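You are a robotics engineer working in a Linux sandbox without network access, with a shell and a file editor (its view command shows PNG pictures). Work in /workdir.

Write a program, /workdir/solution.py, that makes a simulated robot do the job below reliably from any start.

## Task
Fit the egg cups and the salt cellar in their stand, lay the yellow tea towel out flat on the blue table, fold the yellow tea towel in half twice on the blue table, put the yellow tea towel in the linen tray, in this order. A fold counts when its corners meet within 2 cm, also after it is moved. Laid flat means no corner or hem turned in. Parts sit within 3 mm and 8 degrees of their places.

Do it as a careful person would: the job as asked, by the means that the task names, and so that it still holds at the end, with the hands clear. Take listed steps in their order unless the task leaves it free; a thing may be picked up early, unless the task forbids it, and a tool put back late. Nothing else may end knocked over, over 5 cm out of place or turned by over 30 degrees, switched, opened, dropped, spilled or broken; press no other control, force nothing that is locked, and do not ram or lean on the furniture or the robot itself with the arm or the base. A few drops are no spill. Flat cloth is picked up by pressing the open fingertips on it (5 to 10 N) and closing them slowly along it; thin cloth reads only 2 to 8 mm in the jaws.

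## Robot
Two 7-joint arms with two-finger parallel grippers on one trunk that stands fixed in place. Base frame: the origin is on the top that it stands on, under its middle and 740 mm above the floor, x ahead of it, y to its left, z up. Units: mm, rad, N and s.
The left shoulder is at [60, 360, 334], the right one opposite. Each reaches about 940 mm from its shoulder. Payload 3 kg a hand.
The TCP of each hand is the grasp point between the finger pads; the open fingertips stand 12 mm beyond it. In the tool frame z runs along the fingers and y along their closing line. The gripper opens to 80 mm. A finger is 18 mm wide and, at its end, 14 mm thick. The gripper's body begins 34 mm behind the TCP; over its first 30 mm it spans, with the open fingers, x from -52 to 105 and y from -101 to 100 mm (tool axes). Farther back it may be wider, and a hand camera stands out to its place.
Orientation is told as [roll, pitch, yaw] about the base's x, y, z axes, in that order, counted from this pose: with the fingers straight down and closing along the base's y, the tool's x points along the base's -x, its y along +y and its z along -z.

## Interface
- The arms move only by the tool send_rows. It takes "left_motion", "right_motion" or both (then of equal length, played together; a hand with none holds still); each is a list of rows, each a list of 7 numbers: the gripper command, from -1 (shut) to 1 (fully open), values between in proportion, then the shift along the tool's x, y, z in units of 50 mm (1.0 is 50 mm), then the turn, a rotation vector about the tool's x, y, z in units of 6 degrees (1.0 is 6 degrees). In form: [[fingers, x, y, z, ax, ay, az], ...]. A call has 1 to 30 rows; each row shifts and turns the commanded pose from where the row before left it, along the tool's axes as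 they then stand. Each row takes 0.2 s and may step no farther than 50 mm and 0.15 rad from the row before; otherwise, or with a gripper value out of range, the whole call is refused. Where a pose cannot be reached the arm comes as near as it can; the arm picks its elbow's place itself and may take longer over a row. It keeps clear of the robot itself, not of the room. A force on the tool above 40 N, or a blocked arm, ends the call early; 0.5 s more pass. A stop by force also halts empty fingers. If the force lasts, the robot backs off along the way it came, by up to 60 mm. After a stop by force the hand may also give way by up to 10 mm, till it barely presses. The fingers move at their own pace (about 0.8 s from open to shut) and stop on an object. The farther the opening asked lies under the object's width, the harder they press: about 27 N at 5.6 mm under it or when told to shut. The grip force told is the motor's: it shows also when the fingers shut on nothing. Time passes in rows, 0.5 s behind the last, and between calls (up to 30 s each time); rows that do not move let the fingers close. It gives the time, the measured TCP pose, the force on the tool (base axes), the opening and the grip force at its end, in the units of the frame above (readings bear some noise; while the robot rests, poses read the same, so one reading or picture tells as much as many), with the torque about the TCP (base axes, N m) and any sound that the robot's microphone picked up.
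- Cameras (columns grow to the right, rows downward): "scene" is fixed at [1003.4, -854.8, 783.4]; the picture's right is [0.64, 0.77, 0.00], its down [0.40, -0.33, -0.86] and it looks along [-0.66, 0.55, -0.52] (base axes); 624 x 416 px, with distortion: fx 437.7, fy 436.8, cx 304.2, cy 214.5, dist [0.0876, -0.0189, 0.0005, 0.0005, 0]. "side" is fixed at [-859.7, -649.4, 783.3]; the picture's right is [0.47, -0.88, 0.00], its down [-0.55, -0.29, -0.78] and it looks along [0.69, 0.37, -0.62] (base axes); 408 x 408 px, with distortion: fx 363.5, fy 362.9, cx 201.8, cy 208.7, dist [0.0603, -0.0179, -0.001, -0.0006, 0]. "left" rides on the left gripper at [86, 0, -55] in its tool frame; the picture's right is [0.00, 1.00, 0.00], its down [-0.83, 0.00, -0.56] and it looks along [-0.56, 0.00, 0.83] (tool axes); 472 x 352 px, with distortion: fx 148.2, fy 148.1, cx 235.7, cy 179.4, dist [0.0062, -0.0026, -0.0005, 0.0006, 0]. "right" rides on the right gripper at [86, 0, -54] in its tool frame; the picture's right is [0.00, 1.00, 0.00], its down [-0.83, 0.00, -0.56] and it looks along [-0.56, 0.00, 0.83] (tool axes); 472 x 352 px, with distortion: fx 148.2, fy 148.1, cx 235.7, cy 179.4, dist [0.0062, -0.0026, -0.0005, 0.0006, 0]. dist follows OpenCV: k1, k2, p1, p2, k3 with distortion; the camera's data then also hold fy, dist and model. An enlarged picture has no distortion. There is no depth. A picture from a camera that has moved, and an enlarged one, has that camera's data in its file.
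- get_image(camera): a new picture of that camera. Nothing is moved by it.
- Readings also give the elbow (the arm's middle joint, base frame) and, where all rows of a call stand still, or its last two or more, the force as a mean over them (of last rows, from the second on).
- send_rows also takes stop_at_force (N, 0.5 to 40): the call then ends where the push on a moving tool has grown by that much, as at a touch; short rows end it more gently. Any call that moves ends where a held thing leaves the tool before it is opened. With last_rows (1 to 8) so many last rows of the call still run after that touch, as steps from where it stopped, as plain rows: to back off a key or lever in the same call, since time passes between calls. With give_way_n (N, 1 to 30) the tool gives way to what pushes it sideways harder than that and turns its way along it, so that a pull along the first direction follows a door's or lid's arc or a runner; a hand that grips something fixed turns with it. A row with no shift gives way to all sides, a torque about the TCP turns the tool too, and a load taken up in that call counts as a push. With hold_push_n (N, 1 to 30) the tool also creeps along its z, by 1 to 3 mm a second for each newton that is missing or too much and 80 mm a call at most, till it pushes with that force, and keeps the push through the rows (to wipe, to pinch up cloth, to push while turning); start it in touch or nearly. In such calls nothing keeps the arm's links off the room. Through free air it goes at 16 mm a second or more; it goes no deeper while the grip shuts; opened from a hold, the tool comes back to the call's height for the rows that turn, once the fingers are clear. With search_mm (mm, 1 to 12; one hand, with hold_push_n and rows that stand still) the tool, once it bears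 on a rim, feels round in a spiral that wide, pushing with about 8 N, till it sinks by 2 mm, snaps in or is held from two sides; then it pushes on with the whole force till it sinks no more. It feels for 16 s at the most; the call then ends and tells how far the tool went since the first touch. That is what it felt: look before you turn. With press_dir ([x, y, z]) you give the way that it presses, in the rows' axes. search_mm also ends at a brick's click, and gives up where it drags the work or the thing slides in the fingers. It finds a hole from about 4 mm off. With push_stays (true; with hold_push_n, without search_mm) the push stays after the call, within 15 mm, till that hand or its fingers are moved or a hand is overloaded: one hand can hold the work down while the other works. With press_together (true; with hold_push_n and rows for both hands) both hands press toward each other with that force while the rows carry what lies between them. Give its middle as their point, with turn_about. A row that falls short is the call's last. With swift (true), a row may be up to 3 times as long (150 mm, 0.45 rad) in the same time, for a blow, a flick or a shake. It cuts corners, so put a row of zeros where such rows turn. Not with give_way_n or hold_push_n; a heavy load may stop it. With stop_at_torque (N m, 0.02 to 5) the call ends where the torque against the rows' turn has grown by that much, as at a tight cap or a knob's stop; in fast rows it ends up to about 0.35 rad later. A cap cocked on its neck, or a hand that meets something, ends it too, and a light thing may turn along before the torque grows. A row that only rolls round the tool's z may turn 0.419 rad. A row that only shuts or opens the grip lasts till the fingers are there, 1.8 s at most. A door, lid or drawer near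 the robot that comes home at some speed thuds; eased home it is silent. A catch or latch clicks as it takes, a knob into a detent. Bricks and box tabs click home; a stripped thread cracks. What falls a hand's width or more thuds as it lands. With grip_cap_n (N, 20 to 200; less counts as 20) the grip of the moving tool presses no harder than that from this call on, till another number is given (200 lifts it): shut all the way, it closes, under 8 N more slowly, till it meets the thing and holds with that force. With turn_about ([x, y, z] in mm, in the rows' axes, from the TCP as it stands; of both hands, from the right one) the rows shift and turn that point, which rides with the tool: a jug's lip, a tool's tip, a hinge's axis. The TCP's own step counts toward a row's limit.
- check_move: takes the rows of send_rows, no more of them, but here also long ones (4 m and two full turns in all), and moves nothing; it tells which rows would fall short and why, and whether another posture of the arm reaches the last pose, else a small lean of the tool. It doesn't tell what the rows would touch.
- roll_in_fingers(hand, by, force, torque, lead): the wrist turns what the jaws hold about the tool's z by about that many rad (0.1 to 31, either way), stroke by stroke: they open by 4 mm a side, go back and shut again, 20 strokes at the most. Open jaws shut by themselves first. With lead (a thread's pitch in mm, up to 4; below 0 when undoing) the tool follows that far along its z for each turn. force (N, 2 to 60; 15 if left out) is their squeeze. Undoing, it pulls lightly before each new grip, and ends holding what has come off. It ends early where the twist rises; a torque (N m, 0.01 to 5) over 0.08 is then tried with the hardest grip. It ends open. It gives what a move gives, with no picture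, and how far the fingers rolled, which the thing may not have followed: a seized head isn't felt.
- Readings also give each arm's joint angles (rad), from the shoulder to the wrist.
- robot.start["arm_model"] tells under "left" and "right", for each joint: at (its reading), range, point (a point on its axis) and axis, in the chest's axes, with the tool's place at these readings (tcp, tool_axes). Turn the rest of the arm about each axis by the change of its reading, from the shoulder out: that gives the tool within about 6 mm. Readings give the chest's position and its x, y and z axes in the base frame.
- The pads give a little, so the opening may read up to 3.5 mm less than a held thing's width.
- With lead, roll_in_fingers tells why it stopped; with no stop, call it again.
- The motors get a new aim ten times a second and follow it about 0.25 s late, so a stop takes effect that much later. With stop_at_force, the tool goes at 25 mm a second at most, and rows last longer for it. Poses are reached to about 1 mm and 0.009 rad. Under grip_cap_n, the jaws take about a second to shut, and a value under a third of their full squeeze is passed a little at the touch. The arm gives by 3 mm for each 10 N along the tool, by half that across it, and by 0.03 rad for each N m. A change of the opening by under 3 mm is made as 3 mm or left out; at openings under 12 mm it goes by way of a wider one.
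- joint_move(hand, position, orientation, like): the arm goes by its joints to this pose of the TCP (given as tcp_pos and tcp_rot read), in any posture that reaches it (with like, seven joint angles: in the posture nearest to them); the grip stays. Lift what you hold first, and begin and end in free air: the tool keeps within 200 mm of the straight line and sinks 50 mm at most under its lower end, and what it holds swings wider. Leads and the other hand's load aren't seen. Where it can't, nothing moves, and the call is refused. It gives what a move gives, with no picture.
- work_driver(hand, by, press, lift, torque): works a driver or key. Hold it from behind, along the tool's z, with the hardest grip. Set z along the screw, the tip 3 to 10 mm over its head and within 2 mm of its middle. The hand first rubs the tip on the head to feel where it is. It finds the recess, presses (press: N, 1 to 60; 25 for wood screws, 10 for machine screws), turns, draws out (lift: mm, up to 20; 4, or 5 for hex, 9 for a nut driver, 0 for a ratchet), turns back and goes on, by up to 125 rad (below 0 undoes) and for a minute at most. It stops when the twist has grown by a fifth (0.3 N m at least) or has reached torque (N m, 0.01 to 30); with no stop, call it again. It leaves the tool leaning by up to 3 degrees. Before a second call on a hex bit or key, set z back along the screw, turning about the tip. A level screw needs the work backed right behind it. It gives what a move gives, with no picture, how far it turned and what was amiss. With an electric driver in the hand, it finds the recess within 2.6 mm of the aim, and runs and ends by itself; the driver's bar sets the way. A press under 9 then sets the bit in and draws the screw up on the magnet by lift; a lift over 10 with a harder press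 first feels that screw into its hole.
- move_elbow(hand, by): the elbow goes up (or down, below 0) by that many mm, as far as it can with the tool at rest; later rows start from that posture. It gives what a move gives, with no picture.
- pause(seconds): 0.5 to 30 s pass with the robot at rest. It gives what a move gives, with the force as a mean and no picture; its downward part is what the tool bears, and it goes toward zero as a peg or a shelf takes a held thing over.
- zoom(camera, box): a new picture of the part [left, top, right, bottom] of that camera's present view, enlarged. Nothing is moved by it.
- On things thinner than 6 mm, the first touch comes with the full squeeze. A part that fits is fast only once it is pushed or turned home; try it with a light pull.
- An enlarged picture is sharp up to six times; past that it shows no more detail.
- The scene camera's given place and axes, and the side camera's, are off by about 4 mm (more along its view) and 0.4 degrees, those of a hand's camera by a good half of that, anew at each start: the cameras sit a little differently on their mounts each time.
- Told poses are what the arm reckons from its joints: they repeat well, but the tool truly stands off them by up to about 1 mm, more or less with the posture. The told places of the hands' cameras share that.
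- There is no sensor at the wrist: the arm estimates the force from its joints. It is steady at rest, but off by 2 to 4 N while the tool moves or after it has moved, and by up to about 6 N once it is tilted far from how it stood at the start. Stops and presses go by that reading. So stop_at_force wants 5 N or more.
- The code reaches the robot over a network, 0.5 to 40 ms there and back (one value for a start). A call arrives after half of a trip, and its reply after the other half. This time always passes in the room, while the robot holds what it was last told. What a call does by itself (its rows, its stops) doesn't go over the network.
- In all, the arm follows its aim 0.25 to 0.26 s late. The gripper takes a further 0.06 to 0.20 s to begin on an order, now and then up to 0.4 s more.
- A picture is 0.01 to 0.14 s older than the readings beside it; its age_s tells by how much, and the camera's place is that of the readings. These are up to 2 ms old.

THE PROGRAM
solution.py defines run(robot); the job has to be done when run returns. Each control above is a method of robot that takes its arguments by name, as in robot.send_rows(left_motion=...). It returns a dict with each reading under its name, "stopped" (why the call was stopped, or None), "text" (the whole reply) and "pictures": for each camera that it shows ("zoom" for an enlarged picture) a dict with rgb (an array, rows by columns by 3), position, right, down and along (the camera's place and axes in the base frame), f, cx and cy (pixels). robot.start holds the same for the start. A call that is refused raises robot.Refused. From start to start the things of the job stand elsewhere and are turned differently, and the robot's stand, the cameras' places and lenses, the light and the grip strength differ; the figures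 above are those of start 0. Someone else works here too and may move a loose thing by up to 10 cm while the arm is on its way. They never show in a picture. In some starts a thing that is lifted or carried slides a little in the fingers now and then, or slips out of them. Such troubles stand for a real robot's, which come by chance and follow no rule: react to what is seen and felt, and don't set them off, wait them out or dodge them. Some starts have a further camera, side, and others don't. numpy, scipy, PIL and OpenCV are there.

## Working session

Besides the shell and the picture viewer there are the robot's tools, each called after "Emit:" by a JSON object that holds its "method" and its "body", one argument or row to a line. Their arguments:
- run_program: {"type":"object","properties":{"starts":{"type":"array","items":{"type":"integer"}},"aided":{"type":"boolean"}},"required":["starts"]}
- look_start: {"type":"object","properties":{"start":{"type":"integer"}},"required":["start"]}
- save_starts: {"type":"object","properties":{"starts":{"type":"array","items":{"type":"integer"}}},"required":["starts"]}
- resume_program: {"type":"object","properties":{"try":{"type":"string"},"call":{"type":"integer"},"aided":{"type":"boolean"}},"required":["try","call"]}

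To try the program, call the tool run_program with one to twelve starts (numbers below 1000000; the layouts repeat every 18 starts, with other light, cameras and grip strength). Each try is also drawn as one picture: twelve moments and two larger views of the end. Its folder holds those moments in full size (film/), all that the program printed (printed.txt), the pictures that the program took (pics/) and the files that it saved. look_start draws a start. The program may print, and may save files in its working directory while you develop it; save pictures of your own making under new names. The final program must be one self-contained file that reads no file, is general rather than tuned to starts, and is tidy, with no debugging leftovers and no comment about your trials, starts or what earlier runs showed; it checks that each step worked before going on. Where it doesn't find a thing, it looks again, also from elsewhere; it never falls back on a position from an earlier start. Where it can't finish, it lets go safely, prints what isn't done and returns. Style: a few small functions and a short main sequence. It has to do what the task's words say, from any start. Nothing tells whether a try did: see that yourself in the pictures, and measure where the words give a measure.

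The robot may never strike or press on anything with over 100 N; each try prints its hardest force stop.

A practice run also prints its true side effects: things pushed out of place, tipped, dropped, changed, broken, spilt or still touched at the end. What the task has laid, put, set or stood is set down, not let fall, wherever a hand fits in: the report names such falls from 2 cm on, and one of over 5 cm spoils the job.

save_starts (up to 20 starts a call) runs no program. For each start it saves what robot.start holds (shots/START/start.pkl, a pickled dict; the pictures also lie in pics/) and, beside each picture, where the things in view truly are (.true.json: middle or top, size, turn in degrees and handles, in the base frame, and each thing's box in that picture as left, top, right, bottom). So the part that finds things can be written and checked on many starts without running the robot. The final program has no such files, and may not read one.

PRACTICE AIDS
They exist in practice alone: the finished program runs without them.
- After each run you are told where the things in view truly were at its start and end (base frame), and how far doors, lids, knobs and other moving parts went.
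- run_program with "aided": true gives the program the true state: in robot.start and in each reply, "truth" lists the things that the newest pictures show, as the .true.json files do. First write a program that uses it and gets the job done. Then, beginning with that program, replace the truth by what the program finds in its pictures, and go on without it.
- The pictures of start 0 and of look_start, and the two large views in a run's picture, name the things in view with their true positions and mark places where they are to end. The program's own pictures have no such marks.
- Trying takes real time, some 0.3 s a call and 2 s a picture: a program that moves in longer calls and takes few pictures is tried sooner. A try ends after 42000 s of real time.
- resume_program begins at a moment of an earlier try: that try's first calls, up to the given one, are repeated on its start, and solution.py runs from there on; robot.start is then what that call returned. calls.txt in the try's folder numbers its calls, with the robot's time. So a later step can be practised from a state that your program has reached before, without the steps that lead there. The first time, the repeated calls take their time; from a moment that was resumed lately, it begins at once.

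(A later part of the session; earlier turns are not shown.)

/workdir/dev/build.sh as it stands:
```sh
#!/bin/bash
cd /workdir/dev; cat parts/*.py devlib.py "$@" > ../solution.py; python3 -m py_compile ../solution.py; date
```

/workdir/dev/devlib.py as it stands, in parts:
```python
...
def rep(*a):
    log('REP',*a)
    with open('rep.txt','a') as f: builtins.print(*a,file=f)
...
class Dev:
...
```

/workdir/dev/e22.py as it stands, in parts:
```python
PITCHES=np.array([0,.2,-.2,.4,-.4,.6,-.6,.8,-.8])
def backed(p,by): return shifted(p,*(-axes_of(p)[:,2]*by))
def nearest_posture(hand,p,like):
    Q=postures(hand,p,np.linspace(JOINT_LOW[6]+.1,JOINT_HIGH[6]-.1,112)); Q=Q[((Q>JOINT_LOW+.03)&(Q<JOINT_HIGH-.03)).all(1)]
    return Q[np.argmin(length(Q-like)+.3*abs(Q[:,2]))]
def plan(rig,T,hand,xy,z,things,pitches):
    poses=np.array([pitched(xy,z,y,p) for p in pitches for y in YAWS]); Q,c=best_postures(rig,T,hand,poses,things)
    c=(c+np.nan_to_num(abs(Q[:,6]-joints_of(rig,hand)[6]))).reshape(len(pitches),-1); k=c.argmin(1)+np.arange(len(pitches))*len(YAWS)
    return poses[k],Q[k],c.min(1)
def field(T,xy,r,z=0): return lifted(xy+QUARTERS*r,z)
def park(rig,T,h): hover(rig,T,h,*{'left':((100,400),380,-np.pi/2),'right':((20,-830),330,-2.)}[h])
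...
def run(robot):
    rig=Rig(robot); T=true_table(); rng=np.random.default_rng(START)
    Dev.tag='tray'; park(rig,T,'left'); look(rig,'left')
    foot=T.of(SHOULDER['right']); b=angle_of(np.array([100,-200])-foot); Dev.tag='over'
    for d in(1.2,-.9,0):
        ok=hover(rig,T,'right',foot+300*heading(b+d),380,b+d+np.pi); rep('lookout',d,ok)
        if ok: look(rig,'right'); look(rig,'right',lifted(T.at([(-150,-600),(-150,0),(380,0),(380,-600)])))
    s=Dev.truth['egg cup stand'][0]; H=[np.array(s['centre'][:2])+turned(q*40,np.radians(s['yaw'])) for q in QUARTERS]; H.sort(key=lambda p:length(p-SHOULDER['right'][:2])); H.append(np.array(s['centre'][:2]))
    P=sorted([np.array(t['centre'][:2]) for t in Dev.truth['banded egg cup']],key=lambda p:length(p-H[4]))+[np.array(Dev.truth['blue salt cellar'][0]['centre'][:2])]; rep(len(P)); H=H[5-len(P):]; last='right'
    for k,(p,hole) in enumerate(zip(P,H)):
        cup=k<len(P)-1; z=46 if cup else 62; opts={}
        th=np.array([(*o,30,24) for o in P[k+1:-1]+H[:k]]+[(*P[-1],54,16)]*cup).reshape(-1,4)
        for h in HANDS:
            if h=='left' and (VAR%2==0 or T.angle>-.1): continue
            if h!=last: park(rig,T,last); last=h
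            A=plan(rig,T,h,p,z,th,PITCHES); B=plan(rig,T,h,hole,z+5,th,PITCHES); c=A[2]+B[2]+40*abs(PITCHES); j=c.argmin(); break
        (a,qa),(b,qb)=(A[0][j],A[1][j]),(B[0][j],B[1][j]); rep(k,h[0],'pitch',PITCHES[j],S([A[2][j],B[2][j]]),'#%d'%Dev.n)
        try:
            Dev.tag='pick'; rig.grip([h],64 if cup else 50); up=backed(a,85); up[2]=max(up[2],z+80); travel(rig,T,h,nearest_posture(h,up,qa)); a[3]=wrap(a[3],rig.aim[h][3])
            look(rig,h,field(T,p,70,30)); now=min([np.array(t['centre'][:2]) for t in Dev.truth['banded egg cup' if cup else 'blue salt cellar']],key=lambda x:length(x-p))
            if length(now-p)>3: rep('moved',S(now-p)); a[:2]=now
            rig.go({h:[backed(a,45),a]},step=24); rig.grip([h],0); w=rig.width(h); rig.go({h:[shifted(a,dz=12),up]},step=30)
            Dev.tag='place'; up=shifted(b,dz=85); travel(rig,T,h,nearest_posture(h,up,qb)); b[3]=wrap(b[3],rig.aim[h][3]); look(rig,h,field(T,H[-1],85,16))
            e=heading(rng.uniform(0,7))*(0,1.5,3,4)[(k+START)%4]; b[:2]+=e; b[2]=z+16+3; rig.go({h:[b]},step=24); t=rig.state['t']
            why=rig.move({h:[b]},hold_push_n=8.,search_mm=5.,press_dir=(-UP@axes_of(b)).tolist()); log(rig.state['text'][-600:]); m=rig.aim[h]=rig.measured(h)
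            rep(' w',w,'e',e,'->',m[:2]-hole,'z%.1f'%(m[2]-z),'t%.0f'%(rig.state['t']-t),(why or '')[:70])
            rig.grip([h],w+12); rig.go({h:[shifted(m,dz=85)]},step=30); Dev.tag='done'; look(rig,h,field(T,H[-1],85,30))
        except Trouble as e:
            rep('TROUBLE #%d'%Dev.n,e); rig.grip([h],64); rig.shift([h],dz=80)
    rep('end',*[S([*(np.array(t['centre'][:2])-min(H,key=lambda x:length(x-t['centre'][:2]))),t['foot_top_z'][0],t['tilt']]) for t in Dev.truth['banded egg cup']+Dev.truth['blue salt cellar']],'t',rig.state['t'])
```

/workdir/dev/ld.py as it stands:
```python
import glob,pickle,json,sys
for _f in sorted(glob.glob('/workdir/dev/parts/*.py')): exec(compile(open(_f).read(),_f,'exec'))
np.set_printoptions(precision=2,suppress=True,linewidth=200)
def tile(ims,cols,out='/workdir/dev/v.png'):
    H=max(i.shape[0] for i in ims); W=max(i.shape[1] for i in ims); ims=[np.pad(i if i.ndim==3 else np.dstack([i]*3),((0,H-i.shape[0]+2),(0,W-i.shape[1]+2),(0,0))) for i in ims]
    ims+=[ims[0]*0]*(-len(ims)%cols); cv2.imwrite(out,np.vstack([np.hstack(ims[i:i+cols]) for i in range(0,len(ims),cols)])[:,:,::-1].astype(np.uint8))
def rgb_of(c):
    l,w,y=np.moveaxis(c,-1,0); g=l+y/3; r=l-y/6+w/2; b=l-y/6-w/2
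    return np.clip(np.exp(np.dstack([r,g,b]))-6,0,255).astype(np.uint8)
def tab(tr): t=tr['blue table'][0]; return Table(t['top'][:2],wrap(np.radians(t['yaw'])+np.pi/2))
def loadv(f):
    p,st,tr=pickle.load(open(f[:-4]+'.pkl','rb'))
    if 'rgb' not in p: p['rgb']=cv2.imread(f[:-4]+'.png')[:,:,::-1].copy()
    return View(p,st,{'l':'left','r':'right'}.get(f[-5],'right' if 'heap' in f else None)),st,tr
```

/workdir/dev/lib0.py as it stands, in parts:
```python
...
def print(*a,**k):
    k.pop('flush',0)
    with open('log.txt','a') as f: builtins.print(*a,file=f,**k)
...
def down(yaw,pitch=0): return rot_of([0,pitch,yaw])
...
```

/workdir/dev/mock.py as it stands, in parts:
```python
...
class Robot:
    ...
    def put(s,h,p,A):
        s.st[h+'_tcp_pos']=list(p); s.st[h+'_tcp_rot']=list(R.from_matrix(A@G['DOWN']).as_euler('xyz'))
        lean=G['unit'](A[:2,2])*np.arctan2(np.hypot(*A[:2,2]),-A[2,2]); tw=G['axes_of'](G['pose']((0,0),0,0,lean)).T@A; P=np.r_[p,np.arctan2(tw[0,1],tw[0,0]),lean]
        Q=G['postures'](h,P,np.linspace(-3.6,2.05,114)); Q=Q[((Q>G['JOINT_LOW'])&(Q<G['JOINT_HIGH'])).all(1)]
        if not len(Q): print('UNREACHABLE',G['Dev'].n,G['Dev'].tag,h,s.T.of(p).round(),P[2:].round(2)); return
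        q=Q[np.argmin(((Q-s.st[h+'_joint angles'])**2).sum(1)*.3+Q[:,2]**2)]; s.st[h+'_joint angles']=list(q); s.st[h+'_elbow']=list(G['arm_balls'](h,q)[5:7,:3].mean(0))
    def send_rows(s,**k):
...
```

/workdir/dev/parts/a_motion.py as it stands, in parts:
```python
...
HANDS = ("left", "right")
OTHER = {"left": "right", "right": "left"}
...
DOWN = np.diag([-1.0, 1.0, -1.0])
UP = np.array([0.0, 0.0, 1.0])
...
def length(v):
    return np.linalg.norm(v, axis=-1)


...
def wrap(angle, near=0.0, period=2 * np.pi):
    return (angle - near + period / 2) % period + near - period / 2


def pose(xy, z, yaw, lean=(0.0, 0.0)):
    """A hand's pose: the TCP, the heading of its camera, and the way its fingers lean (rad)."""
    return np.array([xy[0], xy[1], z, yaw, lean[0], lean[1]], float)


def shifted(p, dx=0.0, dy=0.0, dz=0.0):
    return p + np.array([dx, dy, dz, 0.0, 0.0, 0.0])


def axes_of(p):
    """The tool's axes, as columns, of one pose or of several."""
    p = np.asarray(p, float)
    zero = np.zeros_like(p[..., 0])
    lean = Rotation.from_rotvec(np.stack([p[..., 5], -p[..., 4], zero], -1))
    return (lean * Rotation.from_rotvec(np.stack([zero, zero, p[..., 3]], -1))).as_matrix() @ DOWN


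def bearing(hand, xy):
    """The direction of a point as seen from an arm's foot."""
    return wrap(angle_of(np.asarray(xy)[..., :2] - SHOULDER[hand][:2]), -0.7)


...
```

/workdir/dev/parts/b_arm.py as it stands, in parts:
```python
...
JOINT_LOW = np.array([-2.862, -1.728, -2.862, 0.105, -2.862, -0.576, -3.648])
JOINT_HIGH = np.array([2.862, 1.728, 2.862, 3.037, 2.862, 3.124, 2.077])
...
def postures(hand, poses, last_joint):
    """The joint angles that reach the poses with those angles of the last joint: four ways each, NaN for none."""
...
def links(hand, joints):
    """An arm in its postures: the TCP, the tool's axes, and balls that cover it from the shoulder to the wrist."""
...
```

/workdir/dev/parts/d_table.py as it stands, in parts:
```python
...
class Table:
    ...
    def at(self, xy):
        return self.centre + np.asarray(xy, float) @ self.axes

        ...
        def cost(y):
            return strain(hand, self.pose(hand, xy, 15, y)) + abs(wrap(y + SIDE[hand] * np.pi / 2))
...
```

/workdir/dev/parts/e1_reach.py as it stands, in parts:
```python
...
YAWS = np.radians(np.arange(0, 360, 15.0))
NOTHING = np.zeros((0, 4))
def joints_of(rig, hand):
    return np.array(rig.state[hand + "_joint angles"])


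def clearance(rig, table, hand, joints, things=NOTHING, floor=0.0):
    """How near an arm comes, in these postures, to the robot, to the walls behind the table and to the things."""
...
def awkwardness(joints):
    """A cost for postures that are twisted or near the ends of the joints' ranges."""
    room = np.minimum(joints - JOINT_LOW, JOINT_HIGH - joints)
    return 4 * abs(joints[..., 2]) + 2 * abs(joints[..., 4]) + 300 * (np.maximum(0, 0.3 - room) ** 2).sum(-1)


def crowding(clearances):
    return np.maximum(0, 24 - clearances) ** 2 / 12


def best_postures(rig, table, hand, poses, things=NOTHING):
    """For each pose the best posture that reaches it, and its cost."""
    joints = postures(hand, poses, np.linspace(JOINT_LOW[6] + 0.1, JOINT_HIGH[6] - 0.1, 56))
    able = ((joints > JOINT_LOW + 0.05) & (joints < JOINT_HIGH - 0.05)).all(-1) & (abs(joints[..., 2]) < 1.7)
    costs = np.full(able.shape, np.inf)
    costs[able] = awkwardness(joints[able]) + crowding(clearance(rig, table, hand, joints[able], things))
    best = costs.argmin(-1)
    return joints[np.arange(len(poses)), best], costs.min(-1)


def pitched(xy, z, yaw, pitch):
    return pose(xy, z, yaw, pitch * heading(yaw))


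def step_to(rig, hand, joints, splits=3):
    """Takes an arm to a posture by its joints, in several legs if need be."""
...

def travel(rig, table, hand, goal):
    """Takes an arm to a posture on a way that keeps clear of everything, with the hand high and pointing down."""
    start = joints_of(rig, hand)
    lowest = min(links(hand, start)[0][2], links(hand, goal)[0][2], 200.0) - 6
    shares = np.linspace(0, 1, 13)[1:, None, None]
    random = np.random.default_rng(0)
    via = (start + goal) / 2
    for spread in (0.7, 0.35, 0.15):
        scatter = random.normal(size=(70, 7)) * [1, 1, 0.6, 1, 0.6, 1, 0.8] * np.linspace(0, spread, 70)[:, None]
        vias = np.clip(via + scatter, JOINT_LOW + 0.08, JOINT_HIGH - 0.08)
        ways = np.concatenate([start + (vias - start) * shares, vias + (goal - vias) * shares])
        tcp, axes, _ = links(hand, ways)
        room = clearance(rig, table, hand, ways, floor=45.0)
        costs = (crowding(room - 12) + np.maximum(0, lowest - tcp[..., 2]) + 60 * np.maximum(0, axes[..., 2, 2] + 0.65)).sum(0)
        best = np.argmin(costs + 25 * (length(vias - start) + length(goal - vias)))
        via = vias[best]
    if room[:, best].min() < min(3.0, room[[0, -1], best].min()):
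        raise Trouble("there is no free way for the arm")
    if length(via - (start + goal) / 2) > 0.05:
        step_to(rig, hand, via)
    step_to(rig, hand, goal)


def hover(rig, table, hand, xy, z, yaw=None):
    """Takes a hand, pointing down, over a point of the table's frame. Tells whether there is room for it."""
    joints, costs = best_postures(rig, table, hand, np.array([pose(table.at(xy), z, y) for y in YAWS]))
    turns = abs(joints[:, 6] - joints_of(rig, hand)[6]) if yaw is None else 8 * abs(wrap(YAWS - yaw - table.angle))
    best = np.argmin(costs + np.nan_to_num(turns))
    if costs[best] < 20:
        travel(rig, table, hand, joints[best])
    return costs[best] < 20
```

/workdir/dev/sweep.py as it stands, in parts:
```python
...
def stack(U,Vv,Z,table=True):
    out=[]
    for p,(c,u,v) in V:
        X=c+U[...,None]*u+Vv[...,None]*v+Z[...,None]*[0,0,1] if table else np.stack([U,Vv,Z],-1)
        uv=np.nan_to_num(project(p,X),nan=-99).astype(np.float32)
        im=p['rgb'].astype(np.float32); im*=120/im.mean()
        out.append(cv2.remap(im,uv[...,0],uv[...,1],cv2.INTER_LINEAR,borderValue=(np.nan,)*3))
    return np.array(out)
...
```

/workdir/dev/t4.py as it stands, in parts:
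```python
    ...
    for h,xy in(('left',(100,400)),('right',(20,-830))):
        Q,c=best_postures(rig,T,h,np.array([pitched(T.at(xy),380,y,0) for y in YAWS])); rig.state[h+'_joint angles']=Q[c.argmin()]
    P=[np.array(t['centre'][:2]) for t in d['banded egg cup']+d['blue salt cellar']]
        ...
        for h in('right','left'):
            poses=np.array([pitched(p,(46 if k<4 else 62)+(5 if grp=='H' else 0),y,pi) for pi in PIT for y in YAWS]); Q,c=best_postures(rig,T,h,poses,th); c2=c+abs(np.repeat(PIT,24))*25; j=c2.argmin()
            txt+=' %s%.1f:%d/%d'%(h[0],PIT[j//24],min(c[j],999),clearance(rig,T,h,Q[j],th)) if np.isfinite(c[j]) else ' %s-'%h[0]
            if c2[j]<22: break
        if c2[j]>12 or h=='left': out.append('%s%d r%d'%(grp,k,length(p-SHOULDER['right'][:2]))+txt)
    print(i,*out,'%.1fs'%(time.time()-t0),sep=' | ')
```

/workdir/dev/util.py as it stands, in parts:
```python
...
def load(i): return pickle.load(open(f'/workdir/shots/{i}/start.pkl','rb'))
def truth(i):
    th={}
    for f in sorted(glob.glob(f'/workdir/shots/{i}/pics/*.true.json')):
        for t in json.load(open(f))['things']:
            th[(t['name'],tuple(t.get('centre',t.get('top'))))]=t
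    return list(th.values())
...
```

```bash
cd /workdir/dev; python3 - <<'E'
s=open('parts/e1_reach.py').read()
old=s[s.index('def best_postures'):s.index('def pitched')]
new='''def best_postures(rig, table, hand, ways, things=NOTHING):
    """For each list of poses: the best posture for the first, from which the others can follow, and its cost."""
    joints = postures(hand, ways, np.linspace(JOINT_LOW[6] + 0.1, JOINT_HIGH[6] - 0.1, 56)).swapaxes(1, 2)
    able = ((joints > JOINT_LOW + 0.05) & (joints < JOINT_HIGH - 0.05)).all((2, 3)) & (abs(joints[..., 2]) < 1.7).all(2)
    costs = np.full(able.shape, np.inf)
    costs[able] = (awkwardness(joints[able]) + crowding(clearance(rig, table, hand, joints[able], things))).max(-1)
    return joints[np.arange(len(ways)), costs.argmin(-1), 0], costs.min(-1)


'''
s=s.replace(old,new).replace("np.array([pose(table.at(xy), z, y) for y in YAWS])","np.array([[pose(table.at(xy), z, y)] for y in YAWS])")
open('parts/e1_reach.py','w').write(s)
s=open('t4.py').read()
s=s.replace("[pitched(T.at(xy),380,y,0) for","[[pitched(T.at(xy),380,y,0)] for").replace("Q,c=best_postures(rig,T,h,poses,th)","up=poses.copy(); up[:,2]+=72 if grp=='H' else 80; up[:,:2]-=(grp=='P')*85*axes_of(poses)[:,:2,2]; Q,c=best_postures(rig,T,h,np.stack([up,poses],1),th)").replace("if c2[j]>12 or","if c2[j]>22 or").replace("c2[j]<22","c2[j]<26")
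open('t4.py','w').write(s)
E
python3 t4.py | grep '|.*|'; cat > t5.py <<'E'
exec(open('ld.py').read()); import util
class R: pass
d={}
for t in util.truth(1): d.setdefault(t['name'],[]).append(t)
T=tab(d); rig=R(); rig.state=dict(util.load(1))
Q,c=best_postures(rig,T,'left',np.array([[pose(T.at((100,400)),380,y)] for y in YAWS])); rig.state['left_joint angles']=Q[c.argmin()]
Q,c=best_postures(rig,T,'right',np.array([[pose(T.at((-63,-562)),380,y)] for y in YAWS])); print(c.round()); print(Q[[0,12,18,21]],joints_of(rig,'right'))
g=Q[21]; s=joints_of(rig,'right'); W=s+(g-s)*np.linspace(0,1,11)[:,None]; print(clearance(rig,T,'right',W,floor=45))
E
python3 t5.py
```

```text
Traceback (most recent call last):
  File "/workdir/dev/t4.py", line 10, in <module>
    Q,c=best_postures(rig,T,h,np.array([[pitched(T.at(xy),380,y,0)] for y in YAWS])); rig.state[h+'_joint angles']=Q[c.argmin()]
        ~~~~~~~~~~~~~^^^^^^^^^^^^^^^^^^^^^^^^^^^^^^^^^^^^^^^^^^^^^^^^^^^^^^^^^^^^^^^
  File "/workdir/dev/parts/e1_reach.py", line 36, in best_postures
    joints = postures(hand, ways, np.linspace(JOINT_LOW[6] + 0.1, JOINT_HIGH[6] - 0.1, 56)).swapaxes(1, 2)
             ~~~~~~~~^^^^^^^^^^^^^^^^^^^^^^^^^^^^^^^^^^^^^^^^^^^^^^^^^^^^^^^^^^^^^^^^^^^^^^
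  File "/workdir/dev/parts/b_arm.py", line 28, in postures
    axes = axes_of(poses)
  File "/workdir/dev/parts/a_motion.py", line 74, in axes_of
    lean = Rotation.from_rotvec(np.stack([p[..., 5], -p[..., 4], zero], -1))
  File "scipy/spatial/transform/_rotation.pyx", line 1280, in scipy.spatial.transform._rotation.Rotation.from_rotvec
ValueError: Expected `rot_vec` to have shape (3,) or (N, 3), got (24, 1, 3)
Traceback (most recent call last):
  File "/workdir/dev/t5.py", line 6, in <module>
    Q,c=best_postures(rig,T,'left',np.array([[pose(T.at((100,400)),380,y)] for y in YAWS])); rig.state['left_joint angles']=Q[c.argmin()]
        ~~~~~~~~~~~~~^^^^^^^^^^^^^^^^^^^^^^^^^^^^^^^^^^^^^^^^^^^^^^^^^^^^^^^^^^^^^^^^^^^^^^
  File "/workdir/dev/parts/e1_reach.py", line 36, in best_postures
    joints = postures(hand, ways, np.linspace(JOINT_LOW[6] + 0.1, JOINT_HIGH[6] - 0.1, 56)).swapaxes(1, 2)
             ~~~~~~~~^^^^^^^^^^^^^^^^^^^^^^^^^^^^^^^^^^^^^^^^^^^^^^^^^^^^^^^^^^^^^^^^^^^^^^
  File "/workdir/dev/parts/b_arm.py", line 28, in postures
    axes = axes_of(poses)
  File "/workdir/dev/parts/a_motion.py", line 74, in axes_of
    lean = Rotation.from_rotvec(np.stack([p[..., 5], -p[..., 4], zero], -1))
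  File "scipy/spatial/transform/_rotation.pyx", line 1280, in scipy.spatial.transform._rotation.Rotation.from_rotvec
ValueError: Expected `rot_vec` to have shape (3,) or (N, 3), got (24, 1, 3)
```

```bash
cd /workdir/dev; python3 - <<'E'
s=open('parts/a_motion.py').read()
old=s[s.index('    p = np.asarray(p, float)\n    zero'):s.index('def bearing')]
new='''    _, _, _, yaw, lean_x, lean_y = np.reshape(p, (-1, 6)).T
    turn = Rotation.from_rotvec(np.c_[lean_y, -lean_x, 0 * yaw]) * Rotation.from_rotvec(yaw[:, None] * UP)
    return (turn.as_matrix() @ DOWN).reshape(*np.shape(p)[:-1], 3, 3)


'''
open('parts/a_motion.py','w').write(s.replace(old,new))
E
python3 t4.py | grep '|.*|'; python3 t5.py
```

```text
0 | P2 r254 r0.4:17/35 l0.0:8/43 | P3 r162 r-0.6:26/48 l0.2:1/31 | H0 r174 r0.6:18/21 l0.0:2/18 | H2 r180 r0.6:15/23 l-0.2:5/17 | H3 r112 r-0.8:56/4 l0.2:30/5 | H4 r168 r-0.8:11/39 l0.2:4/25 | 1.9s
1 | P2 r348 r-0.8:11/58 l-0.8:10/26 | H0 r107 r-0.8:76/0 l0.4:17/10 | H1 r119 r-0.8:36/11 l0.4:0/23 | H2 r193 r0.6:11/38 l0.0:0/36 | H3 r186 r-0.8:9/64 l0.2:0/43 | H4 r145 r-0.8:13/29 l0.2:5/16 | 2.0s
2 | P2 r139 r-0.8:10/65 l0.4:3/26 | P4 r138 r-0.8:12/55 l-0.8:19/39 | 2.1s
3 | P2 r184 r-0.8:10/41 l0.2:7/23 | H0 r219 r-0.6:8/59 | H1 r154 r-0.8:23/43 l0.2:3/25 | H2 r116 r-0.8:52/9 l0.4:14/13 | H3 r195 r-0.8:8/60 l0.0:0/26 | H4 r166 r-0.8:11/35 l0.2:4/24 | 2.0s
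5 | P1 r163 r-0.8:7/54 l0.0:0/23 | P3 r213 r0.2:25/34 l-0.4:1/21 | H0 r220 r-0.6:10/43 | H2 r167 r-0.6:22/31 l0.0:8/19 | H3 r140 r-0.8:31/12 l0.2:0/22 | H4 r187 r0.6:17/36 l0.0:6/16 | 1.7s
7 | P0 r218 r-0.2:22/26 l-0.4:1/31 | P3 r152 r-0.6:34/45 l-0.2:1/35 | H2 r154 r-0.8:26/41 l0.2:4/22 | H3 r202 r0.6:10/46 | H4 r208 r0.6:12/40 l0.0:3/32 | 1.9s
9 | P0 r331 r-0.8:5/68 | P1 r197 r-0.6:12/17 l-0.4:2/38 | P3 r375 r-0.8:10/22 l-0.8:13/63 | H0 r137 r-0.8:31/23 l0.2:8/15 | H1 r210 r0.6:11/39 l0.0:0/33 | H3 r190 r0.6:13/36 l0.0:3/22 | H4 r192 r0.6:17/33 l0.2:5/42 | 2.0s
10 | P1 r201 r-0.6:8/33 | H0 r116 r-0.8:45/7 l0.4:1/20 | H1 r193 r-0.6:12/37 l0.0:0/33 | H2 r192 r-0.8:8/70 l0.0:4/16 | H3 r115 r-0.8:48/6 l0.4:6/18 | H4 r148 r-0.8:13/29 l0.2:4/17 | 1.9s
12 | P0 r268 r-0.6:28/54 l0.2:14/41 | P2 r196 r-0.6:9/30 | H0 r124 r-0.8:31/13 l-0.6:12/13 | H1 r198 r0.6:13/32 l0.0:0/23 | H3 r176 r-0.6:15/24 l0.0:6/19 | H4 r179 r-0.8:10/44 l0.2:3/25 | 1.7s
13 | P2 r178 r-0.8:4/52 | 1.8s
14 | H0 r197 r-0.8:7/72 l0.0:1/19 | H1 r123 r-0.8:26/15 l0.4:3/23 | H2 r108 r0.8:74/0 l0.4:11/12 | H3 r187 r-0.8:8/61 l0.0:0/30 | H4 r148 r0.8:15/40 l0.2:5/18 | 1.9s
15 | P1 r185 r-0.8:2/44 | P2 r155 r-0.8:10/40 l0.2:3/18 | H0 r226 r-0.2:17/61 | H1 r169 r-0.6:20/42 l0.4:4/22 | H2 r116 r-0.8:43/8 l0.2:19/9 | H3 r190 r-0.6:15/26 l0.0:0/30 | H4 r171 r-0.8:12/39 l0.0:9/16 | 1.6s
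16 | P4 r212 r-0.6:8/78 | 1.9s
[4. 2. 0. 0. 0. 0. 0. 0. 0. 0. 0. 0. 0. 0. 0. 0. 0. 0. 0. 0. 0. 0. 0. 5.]
[[ 1.48 -1.09  0.64  2.63  0.56  1.52  1.78]
 [ 2.28 -0.84  0.06  2.67  0.05  1.31 -0.84]
 [ 2.38 -0.84 -0.02  2.67 -0.01  1.31 -2.34]
 [ 2.35 -0.84  0.01  2.67  0.    1.31 -3.15]] [-0.5  -0.45  0.02  2.61  0.01  0.98 -0.49]
[229.   229.   226.81 214.77 208.81 196.91 125.99  58.11 -24.25 -17.92  43.29]
```

```bash
cd /workdir/dev; python3 - <<'E'
s=open('parts/e1_reach.py').read()
s=s[:s.index('def travel(')]+'''def travel(rig, table, hand, goal):
    """Takes an arm to a posture, with the hand high and pointing down. Tells whether there was a free way."""
    start = joints_of(rig, hand)
    lowest = min(links(hand, start)[0][2], links(hand, goal)[0][2], 200.0) - 10
    shares = np.linspace(0, 1, 11)[:, None, None]
    random = np.random.default_rng(0)
    via = middle = (start + goal) / 2
    for spread in (0.0, 0.7, 0.5, 0.35, 0.25, 0.15):
        scatter = random.normal(size=(120, 7)) * [1, 1, 0.6, 1, 0.6, 1, 1] + random.normal(size=(120, 1)) * (goal - start) / 2
        vias = np.clip(via + scatter * np.linspace(0, spread, 120)[:, None], JOINT_LOW + 0.05, JOINT_HIGH - 0.05)
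        ways = np.concatenate([start + (vias - start) * shares, vias + (goal - vias) * shares])
        tcp, axes, _ = links(hand, ways)
        room = clearance(rig, table, hand, ways, floor=45.0)
        wanted = np.minimum(35, np.minimum(room[0] + length(tcp - tcp[0]) / 5, room[-1] + length(tcp - tcp[-1]) / 5))
        faults = np.maximum(0, wanted - room) ** 2 / 6 + np.maximum(0, lowest - tcp[..., 2]) + 99 * np.maximum(0, axes[..., 2, 2] + 0.6)
        best = np.argmin(faults.sum(0) + 25 * (length(vias - start) + length(goal - vias)))
        via = vias[best]
        if faults[:, best].sum() < 5:
            break
    if room[:, best].min() < min(8.0, room[[0, -1], best].min() - 3):
        return False
    if length(via - middle) > 0.02:
        step_to(rig, hand, via)
    step_to(rig, hand, goal)
    return True


def hover(rig, table, hand, xy, z, yaw):
    """Takes a hand, pointing down, over a point of the table's frame. Tells whether there was room for it."""
    joints, costs = best_postures(rig, table, hand, np.array([[pose(table.at(xy), z, y)] for y in YAWS]))
    best = np.argmin(costs + 8 * abs(wrap(YAWS - yaw - table.angle)))
    return costs[best] < 20 and travel(rig, table, hand, joints[best])
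'''
open('parts/e1_reach.py','w').write(s)
s=open('e22.py').read()
a=s.index('def nearest_posture'); b=s.index('def field')
s=s[:a]+'''def plan(rig,T,hand,xy,z,things,pick):
    low=np.array([pitched(xy,z,y,p) for p in PITCHES for y in YAWS]); up=low.copy(); up[:,2]+=80 if pick else 72; up[:,:2]-=pick*85*axes_of(low)[:,:2,2]
    Q,c=best_postures(rig,T,hand,np.stack([up,low],1),things)
    c=(c+np.nan_to_num(abs(Q[:,6]-joints_of(rig,hand)[6]))).reshape(len(PITCHES),-1); k=c.argmin(1)+np.arange(len(PITCHES))*len(YAWS)
    return low[k],Q[k],c.min(1)
'''+s[b:]
a=s.index("        for h in HANDS:\n            if h=='left'"); b=s.index("        try:\n")
s=s[:a]+'''        real=rig.state
        for h in HANDS:
            rig.state=dict(real); rig.state[OTHER[h]+'_joint angles']=PARK[OTHER[h]]
            A=plan(rig,T,h,p,z,th,True); B=plan(rig,T,h,hole,z+5,th,False); c=A[2]+B[2]+40*abs(PITCHES)+8*(h!=last); j=c.argmin(); opts[h]=(c[j],j,A[0][j],A[1][j],B[0][j],B[1][j])
        rig.state=real; h=min(opts,key=lambda h:opts[h][0]); c,j,a,qa,b,qb=opts[h]; rep(k,h[0],'pitch',PITCHES[j],int(c),'#%d'%Dev.n)
        if h!=last: park(rig,T,last); last=h
'''+s[b:]
s=s.replace("up=backed(a,85); up[2]=max(up[2],z+80); travel(rig,T,h,nearest_posture(h,up,qa));","assert travel(rig,T,h,qa); up=rig.aim[h];").replace("up=shifted(b,dz=85); travel(rig,T,h,nearest_posture(h,up,qb));","assert travel(rig,T,h,qb);").replace("shifted(m,dz=85)","shifted(m,dz=72)")
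s=s.replace("    Dev.tag='tray';","    PARK={}\n    for h,xy,z in(('left',(100,400),380),('right',(20,-830),330)): Q,c=best_postures(rig,T,h,np.array([[pose(T.at(xy),z,y)] for y in YAWS])); PARK[h]=Q[c.argmin()]\n    Dev.tag='tray';")
open('e22.py','w').write(s)
E
./build.sh e22.py; for i in 0 1 2 3 5 9 12 14; do python3 mock.py $i 36 | grep -v '^ w\|^$' | tr '\n' '|' | cut -c1-500; echo; done 2>&1
```

```text
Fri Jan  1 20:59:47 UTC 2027
lookout 1.2 True|lookout -0.9 True|lookout 0 True|5|0 l pitch 0.4 33 #13|1 l pitch 0.2 10 #28|2 l pitch 0.4 20 #42|3 l pitch 0.0 8 #57|4 l pitch 0.0 9 #71|end [-51,261,0,0] [-18,114,0,0] [-167,165,0,0] [-144,73,0,0] [106,224,0,0] t 38.0|CLOSE 23 place 7 139|CLOSE 24 place 8 98|CLOSE 25 place 8 98|CLOSE 26 place 1 97|CLOSE 28 pick -24 106|CLOSE 57 pick 0 113|CLOSE 83 place 7 112|t 38.0|

lookout 1.2 True|lookout -0.9 True|lookout 0 True|5|0 l pitch 0.4 41 #13|1 l pitch 0.4 19 #28|2 l pitch 0.0 4 #42|3 l pitch -0.8 50 #55|EXC #56 AssertionError() []|Traceback (most recent call last):|  File "solution.py", line 934, in run|    try: f(robot)|         ~^^^^^^^|  File "solution.py", line 987, in run|    Dev.tag='pick'; rig.grip([h],64 if cup else 50); assert travel(rig,T,h,qa); up=rig.aim[h]; a[3]=wrap(a[3],rig.aim[h][3])|                                                            ~~

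lookout 1.2 True|lookout -0.9 True|lookout 0 True|5|0 r pitch 0.4 16 #11|1 r pitch 0.0 14 #24|2 r pitch 0.0 0 #39|3 r pitch -0.8 49 #52|4 r pitch -0.8 50 #67|end [-112,13,0,0] [21,140,0,0] [-232,93,0,0] [-41,84,0,0] [-263,19,0,0] t 38.8|t 38.8|

lookout 1.2 True|lookout -0.9 True|lookout 0 True|5|0 l pitch 0.4 31 #13|1 l pitch 0.2 19 #28|2 l pitch 0.0 0 #43|3 l pitch -0.2 32 #56|4 l pitch 0.2 14 #71|end [-103,123,0,0] [144,129,0,0] [-129,95,0,0] [-124,335,0,0] [184,231,0,0] t 38.0|CLOSE 32 pick 120 4|CLOSE 33 pick 120 4|CLOSE 34 pick 117 8|CLOSE 41 place 3 108|CLOSE 43 pick -28 108|t 38.0|

lookout 1.2 True|lookout -0.9 True|lookout 0 True|5|0 l pitch 0.2 19 #13|1 l pitch 0.0 7 #28|2 l pitch 0.2 17 #42|3 l pitch 0.2 23 #57|EXC #64 AssertionError() []|Traceback (most recent call last):|  File "solution.py", line 934, in run|    try: f(robot)|         ~^^^^^^^|  File "solution.py", line 991, in run|    Dev.tag='place'; assert travel(rig,T,h,qb); b[3]=wrap(b[3],rig.aim[h][3]); look(rig,h,field(T,H[-1],85,16))|                            ~~~~~~^^^^^^^^^^^^|AssertionError|REP EXC #64 As

lookout 1.2 True|lookout -0.9 True|lookout 0 True|5|0 l pitch 0.2 20 #13|1 l pitch 0.4 20 #28|2 l pitch -0.8 49 #43|3 l pitch -0.8 39 #57|EXC #58 AssertionError() []|Traceback (most recent call last):|  File "solution.py", line 934, in run|    try: f(robot)|         ~^^^^^^^|  File "solution.py", line 987, in run|    Dev.tag='pick'; rig.grip([h],64 if cup else 50); assert travel(rig,T,h,qa); up=rig.aim[h]; a[3]=wrap(a[3],rig.aim[h][3])|                                                            

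lookout 1.2 True|lookout -0.9 True|lookout 0 True|5|0 l pitch 0.4 28 #13|1 l pitch 0.0 6 #28|2 l pitch 0.2 19 #42|3 l pitch 0.4 35 #56|4 l pitch 0.2 13 #69|end [-171,131,0,0] [4,131,0,0] [-113,58,0,0] [-121,295,0,0] [62,93,0,0] t 38.0|CLOSE 26 place 9 103|CLOSE 28 pick -6 127|CLOSE 42 pick -26 106|CLOSE 46 pick 59 -4|CLOSE 46 pick 75 -21|CLOSE 47 pick 75 -21|CLOSE 48 pick 72 -24|CLOSE 48 pick 58 -7|t 38.0|

lookout 1.2 True|lookout -0.9 True|lookout 0 True|5|0 l pitch 0.4 39 #13|1 l pitch 0.2 23 #28|2 l pitch 0.0 0 #42|3 l pitch 0.0 0 #55|4 l pitch 0.2 15 #68|end [135,165,0,0] [-64,104,0,0] [175,197,0,0] [29,168,0,0] [48,71,0,0] t 38.0|CLOSE 37 place 5 133|CLOSE 38 place 8 103|CLOSE 39 place 8 103|CLOSE 40 place 0 104|CLOSE 42 pick -21 108|t 38.0|
```

```bash
cd /workdir/dev; python3 - <<'E'
s=open('parts/e1_reach.py').read()
s=s[:s.index('def travel(')]+'''def find_way(rig, table, hand, start, goal):
    """Postures that lead from one to another with the hand high, pointing down and clear of everything; or None."""
    ends = np.array([start, goal])
    places, rooms = links(hand, ends)[0], clearance(rig, table, hand, ends, floor=45.0)

    def free(first, second, count=14):
        joints = np.linspace(first, second, count)
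        tcp, axes, _ = links(hand, joints)
        wanted = np.minimum(26, (rooms - 5 + length(tcp[..., None, :] - places) / 8).min(-1))
        return ((clearance(rig, table, hand, joints, floor=45.0) > wanted) & (axes[..., 2, 2] < -0.55)
                & (tcp[..., 2] > min(*places[:, 2], 160) - 8)).all(0)

    if free(start, goal, 30):
        return [goal]
    random = np.random.default_rng(0)
    for spread in (0.4, 0.7, 1.0):
        vias = start + (goal - start) * random.uniform(-0.1, 1.1, (1200, 1))
        vias += random.normal(size=vias.shape) * [1, 1, 0.7, 1, 0.7, 1, 1] * random.uniform(0.2, 1, (1200, 1)) * spread
        vias = np.clip(vias, JOINT_LOW + 0.1, JOINT_HIGH - 0.1)
        vias = vias[free(vias, vias, 1)][:250]
        firsts, seconds = vias[free(start, vias)][:60], vias[free(vias, goal)][:60]
        ways = sorted(itertools.product(firsts, seconds), key=lambda w: length(np.diff([start, *w, goal], axis=0)).sum())
        for first, second in ways[:300]:
            if free(first, second, 20) and free(start, first, 30) and free(second, goal, 30):
                return [first, goal] if first is second or length(first - second) < 1e-6 else [first, second, goal]
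    return None


def travel(rig, table, hand, goal):
    """Takes an arm to a posture. Tells whether there was a free way."""
    way = find_way(rig, table, hand, joints_of(rig, hand), goal)
    for joints in way or []:
        step_to(rig, hand, joints)
    return way is not None


'''+s[s.index('def hover('):]
s=s.replace("if first is second or length","if length")
open('parts/e1_reach.py','w').write(s)
s=open('mock.py').read()
s=s.replace("*.3+Q[:,2]**2)","+.02*Q[:,2]**2)").replace("2.05,114","2.05,400")
open('mock.py','w').write(s)
E
./build.sh e22.py; for i in 0 1 2 3 5 7 9 10 12 14 15; do python3 mock.py $i 36 | grep -v '^ w\|^$\|lookout.*True' | sed 's/ pitch//; s/end.* t/t/' | tr '\n' '|' | cut -c1-300; tail -1 /tmp/mock_start$i/log.txt; done 2>&1
```

```text
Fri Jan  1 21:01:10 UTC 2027
5|0 l 0.4 33 #15|1 l 0.2 10 #30|2 l 0.4 20 #45|3 l 0.0 8 #61|4 l 0.0 9 #75|t 38.0|CLOSE 30 pick 5 182|t 38.0|
REAL 6
5|0 l 0.4 41 #15|1 l 0.4 19 #30|2 l 0.0 4 #44|3 l -0.8 50 #57|EXC #58 AssertionError() []|Traceback (most recent call last):|  File "solution.py", line 943, in run|    try: f(robot)|         ~^^^^^^^|  File "solution.py", line 996, in run|    Dev.tag='pick'; rig.grip([h],64 if cup else 50); assert t
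REAL 5
5|0 r 0.4 16 #11|1 r 0.0 14 #24|2 r 0.0 0 #41|3 r -0.8 49 #54|4 r -0.8 50 #70|t 38.8|t 38.8|
REAL 6
5|0 l 0.4 31 #15|1 l 0.2 20 #29|2 l 0.0 0 #44|3 l 0.2 32 #58|4 l 0.2 13 #73|t 38.0|t 38.0|
REAL 6
5|0 l 0.2 19 #15|1 l 0.0 7 #29|2 l 0.2 16 #44|3 l 0.2 24 #61|EXC #62 AssertionError() []|Traceback (most recent call last):|  File "solution.py", line 943, in run|    try: f(robot)|         ~^^^^^^^|  File "solution.py", line 996, in run|    Dev.tag='pick'; rig.grip([h],64 if cup else 50); assert tr
REAL 5
5|0 l 0.2 18 #15|1 l 0.2 10 #30|2 l 0.0 1 #45|3 l 0.4 20 #58|4 l 0.0 4 #74|t 38.0|t 38.0|
REAL 5
5|0 l 0.2 20 #15|1 l 0.2 20 #30|2 l -0.8 48 #47|3 l -0.8 39 #61|EXC #62 AssertionError() []|Traceback (most recent call last):|  File "solution.py", line 943, in run|    try: f(robot)|         ~^^^^^^^|  File "solution.py", line 996, in run|    Dev.tag='pick'; rig.grip([h],64 if cup else 50); assert
REAL 7
5|0 l 0.4 30 #15|1 l 0.4 20 #30|2 l -0.6 30 #45|EXC #46 AssertionError() []|Traceback (most recent call last):|  File "solution.py", line 943, in run|    try: f(robot)|         ~^^^^^^^|  File "solution.py", line 996, in run|    Dev.tag='pick'; rig.grip([h],64 if cup else 50); assert travel(rig,T,h,
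REAL 5
5|0 l 0.4 28 #15|1 l 0.0 6 #29|2 l 0.2 18 #43|3 l 0.4 35 #60|4 l 0.2 13 #73|t 38.0|CLOSE 43 pick 7 211|t 38.0|
REAL 7
5|0 l 0.4 39 #15|1 l 0.2 23 #30|2 l 0.0 1 #44|3 l 0.0 0 #57|4 l 0.2 15 #70|t 38.0|CLOSE 44 pick 0 181|t 38.0|
REAL 6
5|0 l 0.4 30 #15|1 l 0.2 20 #30|2 l 0.2 13 #45|3 l 0.0 7 #60|4 l 0.0 8 #73|t 38.0|CLOSE 45 pick 7 219|t 38.0|
REAL 6
```

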